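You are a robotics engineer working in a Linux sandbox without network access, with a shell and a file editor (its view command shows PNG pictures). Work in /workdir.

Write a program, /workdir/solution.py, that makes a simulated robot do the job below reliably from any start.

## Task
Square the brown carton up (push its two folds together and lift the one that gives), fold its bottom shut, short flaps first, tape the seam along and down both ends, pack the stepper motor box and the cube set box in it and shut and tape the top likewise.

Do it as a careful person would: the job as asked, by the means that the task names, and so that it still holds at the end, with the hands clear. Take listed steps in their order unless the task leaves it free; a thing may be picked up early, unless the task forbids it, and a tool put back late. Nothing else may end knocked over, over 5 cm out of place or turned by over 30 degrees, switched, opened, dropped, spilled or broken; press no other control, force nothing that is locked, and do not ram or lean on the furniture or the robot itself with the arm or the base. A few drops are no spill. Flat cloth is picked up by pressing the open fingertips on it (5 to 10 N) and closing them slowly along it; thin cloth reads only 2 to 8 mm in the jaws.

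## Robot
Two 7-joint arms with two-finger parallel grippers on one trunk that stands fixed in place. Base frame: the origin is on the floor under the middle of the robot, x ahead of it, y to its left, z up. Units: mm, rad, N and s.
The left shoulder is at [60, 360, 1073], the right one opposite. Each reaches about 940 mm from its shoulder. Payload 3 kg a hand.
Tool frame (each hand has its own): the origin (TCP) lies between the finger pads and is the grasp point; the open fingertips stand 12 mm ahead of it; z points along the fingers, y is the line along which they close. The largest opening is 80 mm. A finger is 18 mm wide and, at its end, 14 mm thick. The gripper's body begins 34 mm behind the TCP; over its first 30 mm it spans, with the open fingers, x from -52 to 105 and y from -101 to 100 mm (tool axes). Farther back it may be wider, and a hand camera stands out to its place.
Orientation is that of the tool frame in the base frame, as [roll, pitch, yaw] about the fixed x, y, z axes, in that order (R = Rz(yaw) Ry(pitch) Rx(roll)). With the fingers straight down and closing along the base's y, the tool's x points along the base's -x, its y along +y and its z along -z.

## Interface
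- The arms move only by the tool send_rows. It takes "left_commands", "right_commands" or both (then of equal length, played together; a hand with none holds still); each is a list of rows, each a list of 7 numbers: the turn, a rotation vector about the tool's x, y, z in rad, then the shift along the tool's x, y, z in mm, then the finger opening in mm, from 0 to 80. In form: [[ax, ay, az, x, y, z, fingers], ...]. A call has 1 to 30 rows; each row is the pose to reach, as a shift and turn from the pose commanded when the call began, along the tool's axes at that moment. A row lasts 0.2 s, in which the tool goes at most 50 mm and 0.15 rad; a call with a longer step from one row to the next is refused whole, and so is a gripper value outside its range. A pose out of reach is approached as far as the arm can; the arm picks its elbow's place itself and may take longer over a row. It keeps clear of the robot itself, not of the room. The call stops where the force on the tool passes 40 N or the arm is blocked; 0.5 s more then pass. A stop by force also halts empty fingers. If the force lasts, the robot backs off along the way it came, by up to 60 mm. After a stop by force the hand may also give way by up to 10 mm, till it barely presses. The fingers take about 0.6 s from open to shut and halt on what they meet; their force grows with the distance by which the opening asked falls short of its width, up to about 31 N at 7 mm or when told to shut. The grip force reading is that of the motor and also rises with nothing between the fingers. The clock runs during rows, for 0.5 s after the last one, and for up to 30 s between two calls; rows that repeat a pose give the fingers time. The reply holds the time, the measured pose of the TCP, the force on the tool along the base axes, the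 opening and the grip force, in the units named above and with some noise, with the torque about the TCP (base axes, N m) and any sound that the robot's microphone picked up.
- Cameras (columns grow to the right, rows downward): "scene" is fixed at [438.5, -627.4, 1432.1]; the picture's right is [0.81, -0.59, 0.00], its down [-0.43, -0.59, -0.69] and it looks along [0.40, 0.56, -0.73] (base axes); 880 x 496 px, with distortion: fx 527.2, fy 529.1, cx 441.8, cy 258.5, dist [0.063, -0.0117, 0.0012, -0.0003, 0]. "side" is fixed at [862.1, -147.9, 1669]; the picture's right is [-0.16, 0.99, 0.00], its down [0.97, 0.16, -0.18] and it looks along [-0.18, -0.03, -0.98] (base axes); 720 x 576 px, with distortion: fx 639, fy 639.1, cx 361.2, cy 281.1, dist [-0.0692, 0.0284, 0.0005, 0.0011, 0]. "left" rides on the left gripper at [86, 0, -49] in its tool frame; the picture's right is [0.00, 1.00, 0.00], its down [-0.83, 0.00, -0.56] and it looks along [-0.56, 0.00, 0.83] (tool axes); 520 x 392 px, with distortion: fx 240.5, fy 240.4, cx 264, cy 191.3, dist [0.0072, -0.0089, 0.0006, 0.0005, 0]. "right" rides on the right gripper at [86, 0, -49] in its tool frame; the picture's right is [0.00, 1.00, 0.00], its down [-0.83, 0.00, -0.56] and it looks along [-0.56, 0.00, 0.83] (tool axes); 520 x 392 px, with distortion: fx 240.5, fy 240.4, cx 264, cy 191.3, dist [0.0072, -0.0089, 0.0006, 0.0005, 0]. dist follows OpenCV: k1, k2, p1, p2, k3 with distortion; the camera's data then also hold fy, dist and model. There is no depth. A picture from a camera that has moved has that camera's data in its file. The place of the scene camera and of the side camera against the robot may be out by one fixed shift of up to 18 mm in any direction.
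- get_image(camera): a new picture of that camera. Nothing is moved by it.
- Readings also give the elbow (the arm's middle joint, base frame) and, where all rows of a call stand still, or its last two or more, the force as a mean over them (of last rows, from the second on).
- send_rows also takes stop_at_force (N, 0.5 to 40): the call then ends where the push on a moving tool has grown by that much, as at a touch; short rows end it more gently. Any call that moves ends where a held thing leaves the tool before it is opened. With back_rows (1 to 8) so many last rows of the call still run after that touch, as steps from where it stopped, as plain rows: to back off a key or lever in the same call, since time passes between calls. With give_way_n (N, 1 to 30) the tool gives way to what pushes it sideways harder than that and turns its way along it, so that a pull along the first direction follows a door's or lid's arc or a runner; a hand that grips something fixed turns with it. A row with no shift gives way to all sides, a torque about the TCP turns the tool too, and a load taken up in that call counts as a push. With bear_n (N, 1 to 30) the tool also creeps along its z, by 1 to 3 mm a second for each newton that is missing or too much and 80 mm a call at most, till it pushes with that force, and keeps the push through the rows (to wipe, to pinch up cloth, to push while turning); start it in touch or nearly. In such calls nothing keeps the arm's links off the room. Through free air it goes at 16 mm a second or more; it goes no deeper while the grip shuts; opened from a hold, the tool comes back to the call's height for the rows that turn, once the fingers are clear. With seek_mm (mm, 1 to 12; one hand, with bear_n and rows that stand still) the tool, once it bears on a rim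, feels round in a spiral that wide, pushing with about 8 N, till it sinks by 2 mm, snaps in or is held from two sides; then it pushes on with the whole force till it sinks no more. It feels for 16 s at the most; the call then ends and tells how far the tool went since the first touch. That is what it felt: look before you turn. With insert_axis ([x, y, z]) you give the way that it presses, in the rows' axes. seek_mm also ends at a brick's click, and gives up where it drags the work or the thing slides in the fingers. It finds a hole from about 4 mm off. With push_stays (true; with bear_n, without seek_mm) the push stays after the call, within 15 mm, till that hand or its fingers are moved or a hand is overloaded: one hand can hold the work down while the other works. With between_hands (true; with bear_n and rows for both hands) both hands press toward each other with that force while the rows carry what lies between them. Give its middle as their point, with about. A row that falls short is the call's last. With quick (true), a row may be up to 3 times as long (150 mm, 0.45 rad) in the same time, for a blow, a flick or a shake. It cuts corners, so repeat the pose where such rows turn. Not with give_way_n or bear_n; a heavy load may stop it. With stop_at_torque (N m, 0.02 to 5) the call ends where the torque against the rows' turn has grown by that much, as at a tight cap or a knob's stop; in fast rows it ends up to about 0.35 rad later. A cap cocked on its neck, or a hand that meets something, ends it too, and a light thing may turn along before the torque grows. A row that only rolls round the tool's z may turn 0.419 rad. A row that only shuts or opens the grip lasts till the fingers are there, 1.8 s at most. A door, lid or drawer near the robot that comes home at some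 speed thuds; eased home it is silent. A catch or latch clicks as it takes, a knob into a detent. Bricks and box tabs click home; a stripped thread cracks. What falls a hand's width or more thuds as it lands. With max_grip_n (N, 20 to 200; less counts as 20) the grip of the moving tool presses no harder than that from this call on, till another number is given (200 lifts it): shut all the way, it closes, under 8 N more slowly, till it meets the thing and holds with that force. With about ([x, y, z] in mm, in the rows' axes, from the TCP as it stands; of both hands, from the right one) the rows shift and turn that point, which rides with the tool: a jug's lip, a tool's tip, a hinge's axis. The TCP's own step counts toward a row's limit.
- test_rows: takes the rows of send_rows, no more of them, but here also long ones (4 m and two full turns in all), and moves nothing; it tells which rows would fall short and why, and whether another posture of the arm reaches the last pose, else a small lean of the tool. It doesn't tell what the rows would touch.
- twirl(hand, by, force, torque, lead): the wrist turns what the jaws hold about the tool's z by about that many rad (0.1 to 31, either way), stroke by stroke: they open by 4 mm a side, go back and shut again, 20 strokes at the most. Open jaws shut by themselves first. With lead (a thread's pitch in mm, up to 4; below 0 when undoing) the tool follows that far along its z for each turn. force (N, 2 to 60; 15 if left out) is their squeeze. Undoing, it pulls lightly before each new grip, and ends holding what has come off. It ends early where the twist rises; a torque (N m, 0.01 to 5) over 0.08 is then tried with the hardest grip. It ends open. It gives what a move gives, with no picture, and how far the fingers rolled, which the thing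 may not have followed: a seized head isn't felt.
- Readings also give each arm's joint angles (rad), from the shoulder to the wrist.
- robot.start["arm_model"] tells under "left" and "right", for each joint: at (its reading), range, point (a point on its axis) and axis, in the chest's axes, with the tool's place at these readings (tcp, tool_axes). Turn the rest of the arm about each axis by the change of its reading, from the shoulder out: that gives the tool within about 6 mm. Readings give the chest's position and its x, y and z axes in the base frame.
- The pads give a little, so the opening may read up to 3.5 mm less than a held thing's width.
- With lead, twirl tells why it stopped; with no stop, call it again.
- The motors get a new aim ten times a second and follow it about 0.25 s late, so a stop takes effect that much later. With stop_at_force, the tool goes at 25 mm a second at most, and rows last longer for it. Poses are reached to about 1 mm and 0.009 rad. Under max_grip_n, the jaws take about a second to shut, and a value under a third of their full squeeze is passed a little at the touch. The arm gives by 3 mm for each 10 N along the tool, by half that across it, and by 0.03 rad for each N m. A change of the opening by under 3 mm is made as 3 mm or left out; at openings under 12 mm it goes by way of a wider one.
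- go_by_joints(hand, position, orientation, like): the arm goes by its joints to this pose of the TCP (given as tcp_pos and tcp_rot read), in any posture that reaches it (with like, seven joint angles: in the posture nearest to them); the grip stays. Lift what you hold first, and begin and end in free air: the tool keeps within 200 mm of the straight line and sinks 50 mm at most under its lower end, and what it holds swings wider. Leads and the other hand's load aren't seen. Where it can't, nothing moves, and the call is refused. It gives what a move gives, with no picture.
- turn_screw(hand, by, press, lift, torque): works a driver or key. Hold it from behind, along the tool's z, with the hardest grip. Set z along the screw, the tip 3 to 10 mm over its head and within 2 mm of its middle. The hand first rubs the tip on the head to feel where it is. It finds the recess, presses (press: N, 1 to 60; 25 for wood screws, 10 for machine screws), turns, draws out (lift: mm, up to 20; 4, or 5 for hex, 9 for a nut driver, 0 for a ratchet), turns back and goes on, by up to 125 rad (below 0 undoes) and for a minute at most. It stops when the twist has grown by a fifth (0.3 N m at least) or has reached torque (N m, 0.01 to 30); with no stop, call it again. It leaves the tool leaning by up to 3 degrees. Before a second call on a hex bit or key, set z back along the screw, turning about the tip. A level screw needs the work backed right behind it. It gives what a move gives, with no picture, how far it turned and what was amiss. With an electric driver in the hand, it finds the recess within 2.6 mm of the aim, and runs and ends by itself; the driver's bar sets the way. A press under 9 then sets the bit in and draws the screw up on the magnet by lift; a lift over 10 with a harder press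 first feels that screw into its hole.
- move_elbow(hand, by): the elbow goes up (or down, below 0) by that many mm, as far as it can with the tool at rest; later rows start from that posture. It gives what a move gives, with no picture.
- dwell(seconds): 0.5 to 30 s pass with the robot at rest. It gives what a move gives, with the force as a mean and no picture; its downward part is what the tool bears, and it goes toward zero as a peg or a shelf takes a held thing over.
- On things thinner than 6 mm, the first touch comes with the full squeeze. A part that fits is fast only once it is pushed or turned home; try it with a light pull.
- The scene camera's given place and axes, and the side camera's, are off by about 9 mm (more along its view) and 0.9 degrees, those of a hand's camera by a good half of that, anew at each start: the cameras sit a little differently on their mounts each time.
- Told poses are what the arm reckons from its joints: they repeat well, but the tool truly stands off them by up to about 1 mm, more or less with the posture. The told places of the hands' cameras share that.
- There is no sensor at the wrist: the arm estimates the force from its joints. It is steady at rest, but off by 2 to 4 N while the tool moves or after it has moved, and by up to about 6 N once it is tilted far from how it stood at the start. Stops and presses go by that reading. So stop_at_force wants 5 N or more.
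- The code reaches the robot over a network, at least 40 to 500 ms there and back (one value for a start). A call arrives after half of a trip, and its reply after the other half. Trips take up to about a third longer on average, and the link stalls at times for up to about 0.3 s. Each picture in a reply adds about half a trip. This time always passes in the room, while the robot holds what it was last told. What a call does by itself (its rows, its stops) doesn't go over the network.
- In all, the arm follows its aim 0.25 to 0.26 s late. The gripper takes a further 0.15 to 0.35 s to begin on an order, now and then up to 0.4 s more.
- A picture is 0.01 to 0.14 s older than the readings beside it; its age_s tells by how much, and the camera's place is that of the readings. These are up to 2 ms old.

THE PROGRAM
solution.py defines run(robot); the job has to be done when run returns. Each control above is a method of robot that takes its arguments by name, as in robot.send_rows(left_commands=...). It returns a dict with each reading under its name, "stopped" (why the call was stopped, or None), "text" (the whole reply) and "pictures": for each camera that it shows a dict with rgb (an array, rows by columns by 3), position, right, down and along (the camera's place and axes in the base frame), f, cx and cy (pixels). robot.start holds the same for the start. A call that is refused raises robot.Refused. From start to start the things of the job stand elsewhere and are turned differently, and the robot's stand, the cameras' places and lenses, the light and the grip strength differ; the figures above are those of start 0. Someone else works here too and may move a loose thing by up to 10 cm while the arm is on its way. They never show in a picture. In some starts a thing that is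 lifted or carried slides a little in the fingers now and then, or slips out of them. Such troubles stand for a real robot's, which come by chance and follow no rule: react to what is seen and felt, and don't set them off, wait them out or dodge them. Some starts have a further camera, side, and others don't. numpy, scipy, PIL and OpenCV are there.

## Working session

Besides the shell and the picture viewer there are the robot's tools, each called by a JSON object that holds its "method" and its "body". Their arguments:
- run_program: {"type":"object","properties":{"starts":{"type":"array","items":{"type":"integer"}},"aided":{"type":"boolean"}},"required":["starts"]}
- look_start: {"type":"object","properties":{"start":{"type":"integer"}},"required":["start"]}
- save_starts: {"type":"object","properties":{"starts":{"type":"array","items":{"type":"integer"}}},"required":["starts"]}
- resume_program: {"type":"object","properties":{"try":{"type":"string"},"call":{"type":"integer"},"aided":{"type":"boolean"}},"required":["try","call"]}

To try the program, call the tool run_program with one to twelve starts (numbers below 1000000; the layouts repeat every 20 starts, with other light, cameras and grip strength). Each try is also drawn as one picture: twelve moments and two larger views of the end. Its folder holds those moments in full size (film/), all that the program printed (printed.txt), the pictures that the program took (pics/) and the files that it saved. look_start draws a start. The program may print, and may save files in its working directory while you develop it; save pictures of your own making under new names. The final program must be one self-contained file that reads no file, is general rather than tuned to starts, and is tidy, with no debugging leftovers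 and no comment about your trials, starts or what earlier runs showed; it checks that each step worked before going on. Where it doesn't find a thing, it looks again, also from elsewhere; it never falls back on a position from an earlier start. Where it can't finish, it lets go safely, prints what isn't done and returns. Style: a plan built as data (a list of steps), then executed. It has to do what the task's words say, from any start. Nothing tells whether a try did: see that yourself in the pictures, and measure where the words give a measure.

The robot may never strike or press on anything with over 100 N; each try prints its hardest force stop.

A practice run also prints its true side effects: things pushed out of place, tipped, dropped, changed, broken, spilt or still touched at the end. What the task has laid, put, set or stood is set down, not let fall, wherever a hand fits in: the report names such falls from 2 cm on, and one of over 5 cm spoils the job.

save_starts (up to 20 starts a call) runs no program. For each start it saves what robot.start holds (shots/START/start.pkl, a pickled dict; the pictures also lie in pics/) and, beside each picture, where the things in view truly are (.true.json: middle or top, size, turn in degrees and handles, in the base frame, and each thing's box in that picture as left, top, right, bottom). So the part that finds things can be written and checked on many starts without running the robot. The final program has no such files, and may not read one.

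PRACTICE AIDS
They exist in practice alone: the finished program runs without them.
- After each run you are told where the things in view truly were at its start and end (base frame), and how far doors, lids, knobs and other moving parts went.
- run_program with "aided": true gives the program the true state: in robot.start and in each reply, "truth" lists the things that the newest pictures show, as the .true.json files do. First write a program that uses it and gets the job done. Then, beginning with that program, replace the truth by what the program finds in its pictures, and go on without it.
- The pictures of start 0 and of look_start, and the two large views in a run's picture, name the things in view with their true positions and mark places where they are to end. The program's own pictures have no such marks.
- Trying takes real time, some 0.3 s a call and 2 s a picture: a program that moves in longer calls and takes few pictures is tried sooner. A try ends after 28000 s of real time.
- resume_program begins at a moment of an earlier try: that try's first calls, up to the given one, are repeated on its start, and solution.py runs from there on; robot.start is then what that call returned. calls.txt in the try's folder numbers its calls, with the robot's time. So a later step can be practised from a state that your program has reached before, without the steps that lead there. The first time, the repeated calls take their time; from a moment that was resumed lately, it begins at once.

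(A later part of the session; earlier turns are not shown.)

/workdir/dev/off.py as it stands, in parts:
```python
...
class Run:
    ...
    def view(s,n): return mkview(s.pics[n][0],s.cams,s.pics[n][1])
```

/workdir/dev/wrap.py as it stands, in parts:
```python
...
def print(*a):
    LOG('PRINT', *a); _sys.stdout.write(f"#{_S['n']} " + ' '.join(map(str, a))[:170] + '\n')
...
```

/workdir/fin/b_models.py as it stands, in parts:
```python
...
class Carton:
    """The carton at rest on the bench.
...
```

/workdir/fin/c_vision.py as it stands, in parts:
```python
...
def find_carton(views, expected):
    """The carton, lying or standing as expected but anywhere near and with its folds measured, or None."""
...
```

View /workdir/tmp/m.png

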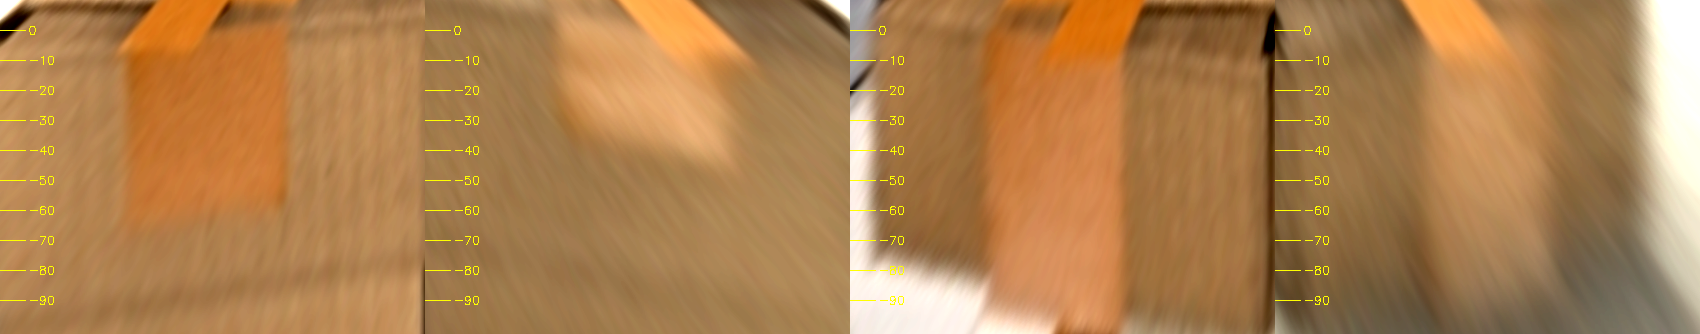

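```bash
cd /workdir && ls runs | tail -12; for r in 038_start6 038_start15; do echo == $r; sed -n '/STEP 1 /,/STEP 2 /p' runs/$r/log.txt | grep -v " test " | cut -c1-200 | head -60; done
```

```text
032_start8
033_start0
033_start15
033_start6
033_start8
034_start2
035_start15
036_start15
037_start15
038_start15
038_start6
039_start6
== 038_start6
#24 STEP 1 move the boxes out of the way
#26 34s  travel look see_box stow_boxes l[776,191,1006] e[0.7,0.5,0.6] F[0,0,1] o80.0 r[500,-359,1080] e[-0.2,0.7,0.4] F[0,1,0] o80.0 
#27 pic left look see_box stow_boxes C[749.5,-205,746.5] y-105.0 t0 w2 S[932,153,765] y69.0 Q[739,56,755] y32.0
#27 = find_box B[933.3,151.3] y68.6 (70.0, 50.0, 50.0) 0.2s
#29 36s  travel look see_box stow_boxes l[671,87,963] e[0.1,0.3,0.7] F[0,1,0] o80.0 r[500,-360,1080] e[-0.4,0.5,0.5] F[-0,1,-1] o80.0 
#30 pic left look see_box stow_boxes C[749.5,-205,746.5] y-105.0 t0 w2 S[932,153,765] y69.0 Q[739,56,755] y32.0
#30 = find_box B[739.4,54.5] y31.5 (80.0, 55.0, 30.0) 0.3s
#31 40s  travel rest shift_box stow_boxes l[500,360,1080] e[0.1,0.3,0.4] F[1,1,0] o80.0 r[500,-359,1080] e[0.2,0.7,0.1] F[0,1,-1] o80.0 
#34 42s  travel rest shift_box stow_boxes l[500,360,1080] e[0.2,0.2,0.4] F[1,1,0] o80.0 r[500,-360,1080] e[0.2,0.5,0.2] F[0,0,-1] o80.0 
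#37 48s  travel come_to_box take_box shift_box st l[740,54,832] e[0.1,-0.1,0.9] F[1,-1,0] o80.0 T[0.32,0.18,-0.08] 
#38 pic left come_to_box take_box shift_box stow_boxe C[749.5,-205,746.5] y-105.0 t0 w2 S[932,153,765] y69.0 Q[739,56,755] y32.0
#38 = refit_box (B[738.1,57] y32.1 (80.0, 55.0, 30.0) 0.90) 0.0s
#39 50s  take_box shift_box stow_boxes l[739,57,817] e[0.5,-0,1.3] F[-1,-0,1] o80.0 T[0.23,-0.06,-0.13] 
#40 53s  take_box shift_box stow_boxes l[739,58,762] e[0.9,0.7,1] F[-0,0,1] o80.0 
#41 55s  jaws take_box shift_box stow_boxes l[739,58,762] e[0.6,0.5,1.1] F[-0,-0,1] o54.8 
#42 59s  carry_box shift_box stow_boxes l[645,297,769] e[0.2,-0.1,0.5] F[-1,-0,1] o54.8 T[0.17,0.01,-0.21] 
#43 60s  carry_box shift_box stow_boxes l[645,297,763] e[0.4,0.2,1.1] F[-1,-0,0] o54.8 T[0.22,-0.17,0] 
#44 62s  jaws shift_box stow_boxes l[646,297,763] e[0.5,0.2,0.9] F[-1,-0,1] o79.8 T[0.22,-0.17,0] 
#46 64s  travel look see_box shift_box stow_boxes l[645,297,862] e[0.3,0.4,-0.1] F[-1,-0,1] o79.8 T[0.19,0.01,-0.26] r[500,-359,1080] e[0.1,0.6,0.1] F[0,1,-1] o80.0 
#47 70s  travel look see_box shift_box stow_boxes l[570,305,962] e[-0.2,0.2,0.2] F[1,1,1] o79.8 r[500,-360,1080] e[0,0.5,0.1] F[0,0,-0] o80.0 
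#48 pic left look see_box shift_box stow_boxes C[749.5,-205,746.5] y-105.0 t0 w2 S[932,153,765] y69.0 Q[645,297,755] y0.0
#48 = find_box B[646.1,296] y-0.7 (80.0, 55.0, 30.0) 0.5s
#49 73s  travel rest shift_box stow_boxes l[500,360,1081] e[-0.4,-0.3,0.8] F[0,0,0] o79.8 r[500,-360,1080] e[-0.1,0.5,0.2] F[-0,-0,0] o80.0 
#57 80s  travel come_to_box draw_box_nearer stow_ l[931,153,855] e[-0.1,0.9,0.2] F[0,0,1] o79.8 T[-0.15,0.12,-0.2] 
#58 pic left come_to_box draw_box_nearer stow_boxes C[749.5,-205,746.5] y-105.0 t0 w2 S[932,153,765] y69.0 Q[645,297,755] y0.0
#58 = refit_box (B[932.1,151.6] y69.4 (70.0, 50.0, 50.0) 0.95) 0.0s
#59 83s  draw_box_nearer stow_boxes l[932,152,805] e[1.1,0.5,6.1] F[-2,1,9] o9.8 
#60 86s  draw_box_nearer stow_boxes l[853,214,800] e[-0,0.5,1.1] F[-1,1,1] o9.8 T[0.11,0.23,-0.14] 
#62 88s  travel look see_box draw_box_nearer stow l[853,214,892] e[0.2,0.5,-0.1] F[-0,1,1] o9.8 T[-0.1,0.26,-0.15] r[500,-360,1080] e[0.1,0.5,0.1] F[1,1,-0] o80.0 T[-0.02,0.25,0.08] 
#63 91s  travel look see_box draw_box_nearer stow l[781,228,963] e[0.2,0.7,0.8] F[-0,-0,-0] o79.5 r[500,-360,1080] e[-0.2,0.4,0.2] F[1,1,0] o80.0 
#64 pic left look see_box draw_box_nearer stow_boxes C[749.5,-205,746.5] y-105.0 t0 w2 S[933,160,765] y69.0 Q[645,297,755] y0.0
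#64 = find_box B[934.8,158.9] y69.2 (70.0, 50.0, 50.0) 0.4s
#65 95s  travel rest shift_box stow_boxes l[500,361,1080] e[-0,0.6,-0.1] F[0,-1,0] o79.5 T[0.29,0.03,-0.13] r[500,-359,1080] e[-0.1,0.6,0.1] F[2,0,0] o80.0 
#73 102s  travel come_to_box draw_box_nearer stow_ l[933,160,856] e[0.4,0.5,1.3] F[-0,1,2] o79.5 T[0.04,0.15,-0.32] 
#74 pic left come_to_box draw_box_nearer stow_boxes C[749.5,-205,746.5] y-105.0 t0 w2 S[933,160,765] y69.0 Q[645,297,755] y0.0
#74 = refit_box (B[933.4,159.3] y69.5 (70.0, 50.0, 50.0) 0.95) 0.0s
#75 106s  draw_box_nearer stow_boxes l[934,160,805] e[1,0.6,6] F[-1,2,8] o9.5 T[-0.05,0.29,-0.28] 
#76 109s  draw_box_nearer stow_boxes l[854,222,800] e[-0.2,1.2,0.9] F[1,-0,2] o9.5 
#78 111s  travel look see_box draw_box_nearer stow l[854,222,892] e[-0.3,0.6,0.3] F[0,-0,1] o9.5 r[500,-359,1080] e[-0.2,0.6,0.2] F[1,1,0] o80.0 
#79 114s  travel look see_box draw_box_nearer stow l[782,234,963] e[0.2,0.7,0.8] F[0,-0,0] o79.5 r[500,-360,1080] e[-0.1,0.5,0.2] F[2,1,-0] o80.0 T[-0.06,0.35,0.19] 
#80 pic left look see_box draw_box_nearer stow_boxes C[749.5,-205,746.5] y-105.0 t0 w2 S[932,168,765] y69.0 Q[645,297,755] y0.0
#80 = find_box B[933.5,166.1] y68.9 (70.0, 50.0, 50.0) 0.2s
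#81 118s  travel rest shift_box stow_boxes l[499,360,1080] e[-0.6,0,0.4] F[1,1,0] o79.5 T[-0.07,0.19,-0.2] r[500,-359,1080] e[-0.2,0.6,0.1] F[1,1,0] o80.0 
#85 123s  travel come_to_box draw_box_nearer stow_ l[934,167,856] e[0.2,0.6,0.7] F[-0,-0,1] o79.5 T[0.17,0.18,0.13] 
#86 pic left come_to_box draw_box_nearer stow_boxes C[749.5,-205,746.5] y-105.0 t0 w2 S[932,168,765] y69.0 Q[645,297,755] y0.0
#86 = refit_box (B[932,166.9] y69.4 (70.0, 50.0, 50.0) 0.95) 0.0s
#87 127s  draw_box_nearer stow_boxes l[934,168,805] e[-0.4,1.8,6.1] F[-2,2,7] o9.5 T[0.22,0.15,-0.04] 
#88 130s  draw_box_nearer stow_boxes l[856,226,805] e[1.6,-1.4,6.2] F[3,-1,8] o9.0 T[0.14,0.33,-0.11] 
#90 132s  travel look see_box draw_box_nearer stow l[855,228,873] e[0.1,0.9,0.6] F[-0,0,0] o9.2 r[500,-359,1080] e[0.2,0.6,0.1] F[1,-1,-1] o80.0 
#91 135s  travel look see_box draw_box_nearer stow l[780,240,963] e[0.2,0.9,0.9] F[-0,-0,2] o80.0 r[500,-360,1080] e[-0.1,0.4,0.1] F[1,-0,-1] o80.0 
#92 pic left look see_box draw_box_nearer stow_boxes C[749.5,-205,746.5] y-105.0 t0 w2 S[856,224,765] y70.0 Q[645,297,755] y0.0
#92 = find_box B[857.1,223.4] y69.8 (70.0, 50.0, 50.0) 0.2s
#93 139s  travel rest shift_box stow_boxes l[500,360,1080] e[-0.1,0.2,0.1] F[1,-0,1] o80.0 r[500,-359,1080] e[-0.2,0.6,0.1] F[1,1,0] o80.0 
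#96 143s  travel come_to_box take_box shift_box st l[852,226,847] e[0.7,0.7,0.9] F[-0,-0,0] o80.0 T[0.16,0,-0.23] 
#97 pic left come_to_box take_box shift_box stow_boxe C[749.5,-205,746.5] y-105.0 t0 w2 S[856,224,765] y70.0 Q[645,297,755] y0.0
#97 = refit_box (B[856,223.3] y70.4 (70.0, 50.0, 50.0) 0.95) 0.0s
#98 145s  take_box shift_box stow_boxes l[850,226,832] e[0.1,1,1.3] F[-0,0,2] o80.0 
#99 148s  take_box shift_box stow_boxes l[850,226,776] e[-0.2,0.6,0.6] F[0,2,2] o80.0 T[0.04,0.29,-0.13] 
#100 150s  jaws take_box shift_box stow_boxes l[850,226,776] e[0,0.7,0.4] F[0,2,1] o70.0 T[0.04,0.33,-0.12] 
#101 154s  carry_box shift_box stow_boxes l[795,304,784] e[0.1,0.6,-0.2] F[1,-0,-1] o70.0 T[0.22,-0.01,-0.17] 
== 038_start15
#24 STEP 1 move the boxes out of the way
#26 24s  travel look see_box stow_boxes l[654,276,962] e[0,-0.3,0.1] F[0,-1,-1] o80.0 T[0.26,-0.06,0.07] r[499,-360,1080] e[-0.8,-0.1,-0.3] F[1,2,-2] o80.0 T[-0.16,0.23,0.01] 
#27 pic left look see_box stow_boxes C[684,-120.5,746.5] y-97.0 t0 w2 S[727,267,765] y-92.0 Q[880,78,755] y52.0
#27 = find_box B[728.4,266] y87.9 (70.0, 50.0, 50.0) 0.2s
#29 27s  travel look see_box stow_boxes l[727,129,1005] e[-0.6,-0.1,-0.1] F[0,0,-2] o80.0 r[500,-360,1080] e[-0.4,0.1,-0.2] F[-1,0,-2] o80.0 
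#30 pic left look see_box stow_boxes C[684,-120.5,746.5] y-97.0 t0 w2 S[727,267,765] y-92.0 Q[880,78,755] y52.0
#30 = find_box B[881.5,76.3] y51.2 (80.0, 55.0, 30.0) 0.3s
#31 30s  travel rest shift_box stow_boxes l[500,360,1080] e[-0.5,0.2,0.3] F[-0,0,-3] o80.0 r[500,-360,1080] e[-0.4,0.4,-0.1] F[-0,-2,-3] o80.0 
#34 34s  travel come_to_box take_box shift_box st l[729,266,846] e[0.8,0.3,-0.3] F[-0,0,-3] o80.0 
#35 pic left come_to_box take_box shift_box stow_boxe C[684,-120.5,746.5] y-97.0 t0 w2 S[727,267,765] y-92.0 Q[880,78,755] y52.0
#35 = refit_box (B[726.4,264.6] y87.6 (70.0, 50.0, 50.0) 0.91) 0.0s
#36 35s  take_box shift_box stow_boxes l[726,264,831] e[0.1,-0.5,-0.1] F[-0,-0,-1] o80.0 
#37 37s  take_box shift_box stow_boxes l[727,264,776] e[0.6,-0.3,0.2] F[0,0,-1] o80.0 T[0.15,0.08,0.2] 
#38 39s  jaws take_box shift_box stow_boxes l[726,264,776] e[0.1,-0.1,0.3] F[1,-0,-2] o49.9 
#39 43s  carry_box shift_box stow_boxes l[595,342,784] e[-0.4,0.2,-0.2] F[-1,1,-4] o49.9 
#40 44s  carry_box shift_box stow_boxes l[595,342,776] e[0.4,0,-0.6] F[-0,0,-4] o49.9 
#41 46s  jaws shift_box stow_boxes l[595,342,776] e[0.4,0.1,-0.6] F[-1,-0,-2] o80.0 
#43 47s  travel look see_box shift_box stow_boxes l[595,342,862] e[-0.2,0.3,0.1] F[0,-0,-2] o80.0 r[500,-360,1080] e[-0.2,0.4,-0.1] F[-0,-1,-2] o80.0 T[0.21,0.06,0.13] 
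#44 53s  travel look see_box shift_box stow_boxes l[520,344,962] e[-0.5,-0.1,-0.3] F[-0,1,-3] o80.0 r[500,-360,1080] e[-0.1,0.3,0.1] F[-1,-1,-2] o80.0 
#45 pic left look see_box shift_box stow_boxes C[684,-120.5,746.5] y-97.0 t0 w2 S[598,342,765] y-179.0 Q[880,78,755] y52.0
#45 = find_box B[600.5,341.3] y180.5 (70.0, 50.0, 50.0) 0.4s
#46 55s  travel rest shift_box stow_boxes l[500,360,1080] e[-0.4,-0.2,0.2] F[1,1,-3] o80.0 r[500,-360,1080] e[0.1,0.1,0] F[0,-1,-1] o80.0 
#48 59s  travel come_to_box draw_box_nearer stow_ l[882,76,834] e[-0.4,-0.6,-0.5] F[0,0,-1] o80.0 
#49 pic left come_to_box draw_box_nearer stow_boxes S[598,342,765] y-179.0 Q[927,64,755] y46.0
#49 = refit_box (B[880.4,75.1] y51.9 (80.0, 55.0, 30.0) 0.13) 0.0s
#49 PRINT move the boxes out of the way: the cube set box is not where it was.
#50 61s  jaws withdraw l[882,76,834] e[-0.3,-0.3,-0.3] F[1,0,-1] o80.0 r[500,-360,1080] e[-0.1,-0.1,0.1] F[1,-0,-1] o80.0 
#51 62s  travel rest withdraw l[882,76,872] e[-0,0.3,-0.6] F[0,1,-0] o80.0 r[500,-360,1080] e[0,0.1,0.1] F[0,-1,-1] o80.0 
#52 67s  travel rest withdraw l[500,360,1080] e[-0.4,0,-0] F[0,1,-2] o80.0 r[500,-360,1080] e[0,0.1,0.1] F[-1,-2,-1] o80.0 T[0.2,0.08,0.17] 
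#53 68s go_b ease withdraw l[500,360,1080] e[0.5,0.1,0.3] F[-0,-0,-1] o80.0 r[500,-360,1080] e[0,0.1,0.1] F[-1,-1,-2] o80.0 
#54 70s go_b ease withdraw l[500,360,1080] e[0.2,0.2,0.4] F[-1,-0,-1] o80.0 r[500,-360,1080] e[0,0,0.4] F[-2,-2,-0] o80.0 T[0.22,-0.09,0.15] 
#56 71s  travel look see_box stow_boxes l[526,344,961] e[-0.1,-0.3,-0.6] F[1,0,-2] o80.0 T[0.13,0.26,0.09] r[500,-360,1080] e[0,0,0.4] F[-1,-2,-1] o80.0 T[0.27,-0.04,0.1] 
#57 pic left look see_box stow_boxes C[684,-120.5,746.5] y-97.0 t0 w2 S[598,342,765] y-179.0 Q[942,60,755] y45.0
#57 = find_box B[600.4,341.3] y180.2 (70.0, 50.0, 50.0) 0.4s
#59 74s  travel look see_box stow_boxes l[728,129,1005] e[-0.1,-0.5,-0.4] F[-0,1,-3] o80.0 r[500,-360,1080] e[0,-0.3,0.3] F[-2,-2,-1] o80.0 T[0.3,-0.12,0.11] 
#60 pic left look see_box stow_boxes C[684,-120.5,746.5] y-97.0 t0 w2 S[598,342,765] y-179.0 Q[942,60,755] y45.0
#60 = find_box B[945.2,58.7] y40.8 (80.0, 55.0, 30.0) 0.6s
#61 78s  travel rest shift_box stow_boxes l[500,360,1080] e[-0.1,-0.1,0.4] F[-1,1,-2] o80.0 r[500,-360,1080] e[0.1,0.3,0.2] F[-2,-2,-1] o80.0 T[0.25,-0.09,0.06] 
#64 PRINT move the boxes out of the way: no hand can take the cube set box.
#65 80s  jaws withdraw l[500,360,1080] e[0,-0.3,0.3] F[-1,1,-2] o80.0 r[500,-360,1080] e[0.1,0.1,0.2] F[-2,-2,-1] o80.0 T[0.24,-0.09,0.08] 
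#66 81s  travel rest withdraw l[500,360,1080] e[0,-0.3,0.3] F[-1,1,-2] o80.0 r[500,-360,1080] e[0.1,0.1,0.2] F[-2,-2,-1] o80.0 T[0.23,-0.1,0.07] 
#67 82s go_b ease withdraw l[500,360,1080] e[0,-0.3,0.3] F[-1,1,-2] o80.0 r[500,-360,1080] e[0.1,0.1,0.2] F[-2,-1,-1] o80.0 T[0.22,-0.11,0.09] 
#68 83s go_b ease withdraw l[500,360,1080] e[0,-0.3,0.3] F[-1,1,-2] o80.0 r[500,-360,1080] e[0.1,0.1,0.2] F[-2,-2,-1] o80.0 T[0.24,-0.11,0.07] 
#70 84s  travel look see_box stow_boxes l[525,344,962] e[-0.1,0.4,-0] F[0,-0,-2] o80.0 r[500,-360,1080] e[0.1,0,0.2] F[-3,-2,-1] o80.0 T[0.27,-0.18,0.09] 
#71 pic left look see_box stow_boxes C[684,-120.5,746.5] y-97.0 t0 w2 S[598,342,765] y-179.0 Q[942,60,755] y45.0
#71 = find_box B[600.3,341.7] y0.4 (70.0, 50.0, 50.0) 0.4s
#73 88s  travel look see_box stow_boxes l[791,111,1005] e[-0.2,-0.3,-0.1] F[0,1,-1] o80.0 r[500,-360,1080] e[0.1,-0.1,0.2] F[-2,-2,-1] o80.0 T[0.26,-0.07,0.01] 
#74 pic left look see_box stow_boxes C[684,-120.5,746.5] y-97.0 t0 w2 S[598,342,765] y-179.0 Q[942,60,755] y45.0
#74 = find_box B[943.8,58.3] y43.7 (80.0, 55.0, 30.0) 0.5s
#75 92s  travel rest shift_box stow_boxes l[500,360,1080] e[-0.3,0.2,0.5] F[1,0,-0] o80.0 T[0.22,0.14,0.08] r[500,-360,1080] e[0,0.3,0.2] F[-2,-1,-2] o80.0 T[0.29,-0.13,-0.02] 
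#78 PRINT move the boxes out of the way: no hand can take the cube set box.
#79 94s  jaws withdraw l[500,360,1080] e[0.1,-0.1,0.1] F[1,0,-1] o80.0 T[0.19,0.19,0.1] r[500,-360,1080] e[0.1,0.2,0.1] F[-2,-1,-2] o80.0 T[0.27,-0.11,-0.01] 
#80 95s  travel rest withdraw l[500,360,1080] e[0.1,-0.1,0.1] F[0,-0,-1] o80.0 T[0.21,0.16,0.11] r[500,-360,1080] e[0.1,0.2,0.1] F[-2,-1,-2] o80.0 T[0.29,-0.1,0] 
#81 96s go_b ease withdraw l[500,360,1080] e[0.1,-0.1,0.1] F[1,0,-1] o80.0 T[0.17,0.19,0.1] r[500,-360,1080] e[0.1,0.2,0.1] F[-2,-1,-2] o80.0 T[0.26,-0.1,-0.02] 
#82 97s go_b ease withdraw l[500,360,1080] e[0.1,-0.1,0.1] F[1,0,-1] o80.0 T[0.15,0.19,0.09] r[500,-360,1080] e[0.1,0.2,0.1] F[-2,-1,-2] o80.0 T[0.29,-0.11,-0.02] 
#84 98s  travel look see_box stow_boxes l[525,344,962] e[-0.1,-0.1,-0.1] F[0,-1,-1] o80.0 r[500,-360,1080] e[0.1,0,0.2] F[-1,-0,-2] o80.0 
#85 pic left look see_box stow_boxes C[684,-120.5,746.5] y-97.0 t0 w2 S[598,342,765] y-179.0 Q[942,60,755] y45.0
#85 = find_box B[600.5,341.6] y0.3 (70.0, 50.0, 50.0) 0.4s
#87 102s  travel look see_box stow_boxes l[790,111,1005] e[-0.3,-0.2,-0.4] F[-0,-0,-2] o80.0 r[500,-360,1080] e[0.1,-0.1,0.2] F[-1,-1,-2] o80.0 
#88 pic left look see_box stow_boxes C[684,-120.5,746.5] y-97.0 t0 w2 S[598,342,765] y-179.0 Q[942,60,755] y45.0
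```

```bash
cd /workdir && cat > tmp/t2.py <<'E'
exec(open('/workdir/dev/off.py').read())
_al,_ov=align,overlap
def align(*a,**k):
    r=_al(*a,**k); print('  fit %.2f'%r[1],r[0],end=''); return r
def overlap(*a):
    r=_ov(*a); print(' ov %.2f'%r,end=''); return r
for run in ('038_start6','039_start6'):
    r=Run(run)
    for n,k,e in r.log['finds']:
        e=Carton(*[tuple(x) if isinstance(x,list) else x for x in e]); print(n,end='')
        find_carton([r.view(i) for i in range(n-k+1,n+1)],e); print()
E
python tmp/t2.py
```

```text
111  fit 0.98 [ 749.71 -204.19 -104.53    2.43    0.46   -0.03    0.45    0.39] ov 0.93
119  fit 0.97 [712.97 -82.21 -94.09   2.45   0.45   2.92  -0.05   0.49] ov 0.92
127  fit 0.97 [712.88 -79.71 -91.35   2.32   0.56   3.74  -0.09   0.55] ov 0.92
147  fit 0.94 [713.14 -34.21 -91.08  75.13   0.87   0.49   0.07  -0.02] ov 0.91
158  fit 0.81 [683.75 -70.79 -14.71  87.69  -1.54   0.19   0.92  -0.52] ov 0.84
165  fit 0.75 [683.5  -70.63 -14.95  87.41 -29.52   0.21 -30.06  -0.03] ov 0.77
175  fit 0.84 [688.8  -70.64 -15.21  89.58 -30.52  85.78 -29.19  93.3 ] ov 0.79
185  fit 0.88 [693.4  -60.4  -15.1   88.68  52.53  91.99  52.67  91.21] ov 0.90
223  fit 0.81 [694.78 -55.32 -14.7   88.55  84.17  90.22  84.2   92.  ] ov 0.92
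240  fit 0.84 [684.93 -71.54 -14.18  88.5   84.3   89.69  84.29  92.8 ] ov 0.92
280  fit 0.83 [686.84 -65.82 -13.71  88.46  84.5   89.92  84.33  90.03] ov 0.92
322  fit 0.78 [688.42 -60.65 -13.24  88.45  85.07  90.04  84.43  88.93] ov 0.92
231  fit 0.87 [695.71 -51.1  -13.74  88.32  84.05  90.59  84.45  89.59] ov 0.92
244  fit 0.66 [695.27 -43.79  -4.16  92.13   0.54   1.53  -2.27   1.07] ov 0.88
257  fit 0.91 [682.55 -68.76 -15.29  93.06  -0.05  -0.1    1.46   1.95] ov 0.88
264  fit 0.92 [681.62 -68.7  -15.27  93.21 -29.52  -0.   -30.25   1.58] ov 0.82
317  fit 0.90 [684.61 -64.27 -14.81  92.48 -39.48  60.46 -33.55  60.6 ] ov 0.75
321  fit 0.95 [684.93 -63.46 -14.79  91.66 -39.91  81.71 -32.49  63.48] ov 0.73
325  fit 0.94 [683.99 -63.55 -14.81  91.31 -39.31  60.58 -32.79  57.45] ov 0.74
329  fit 0.91 [684.37 -63.77 -14.56  91.56 -39.84  62.85 -32.    58.  ] ov 0.76
347  fit 0.94 [685.07 -64.35 -14.86  92.75  51.95  91.7   53.02  91.6 ] ov 0.89
393  fit 0.91 [686.9  -57.57 -14.76  93.12  84.51  89.89  85.3   92.53] ov 0.93
```

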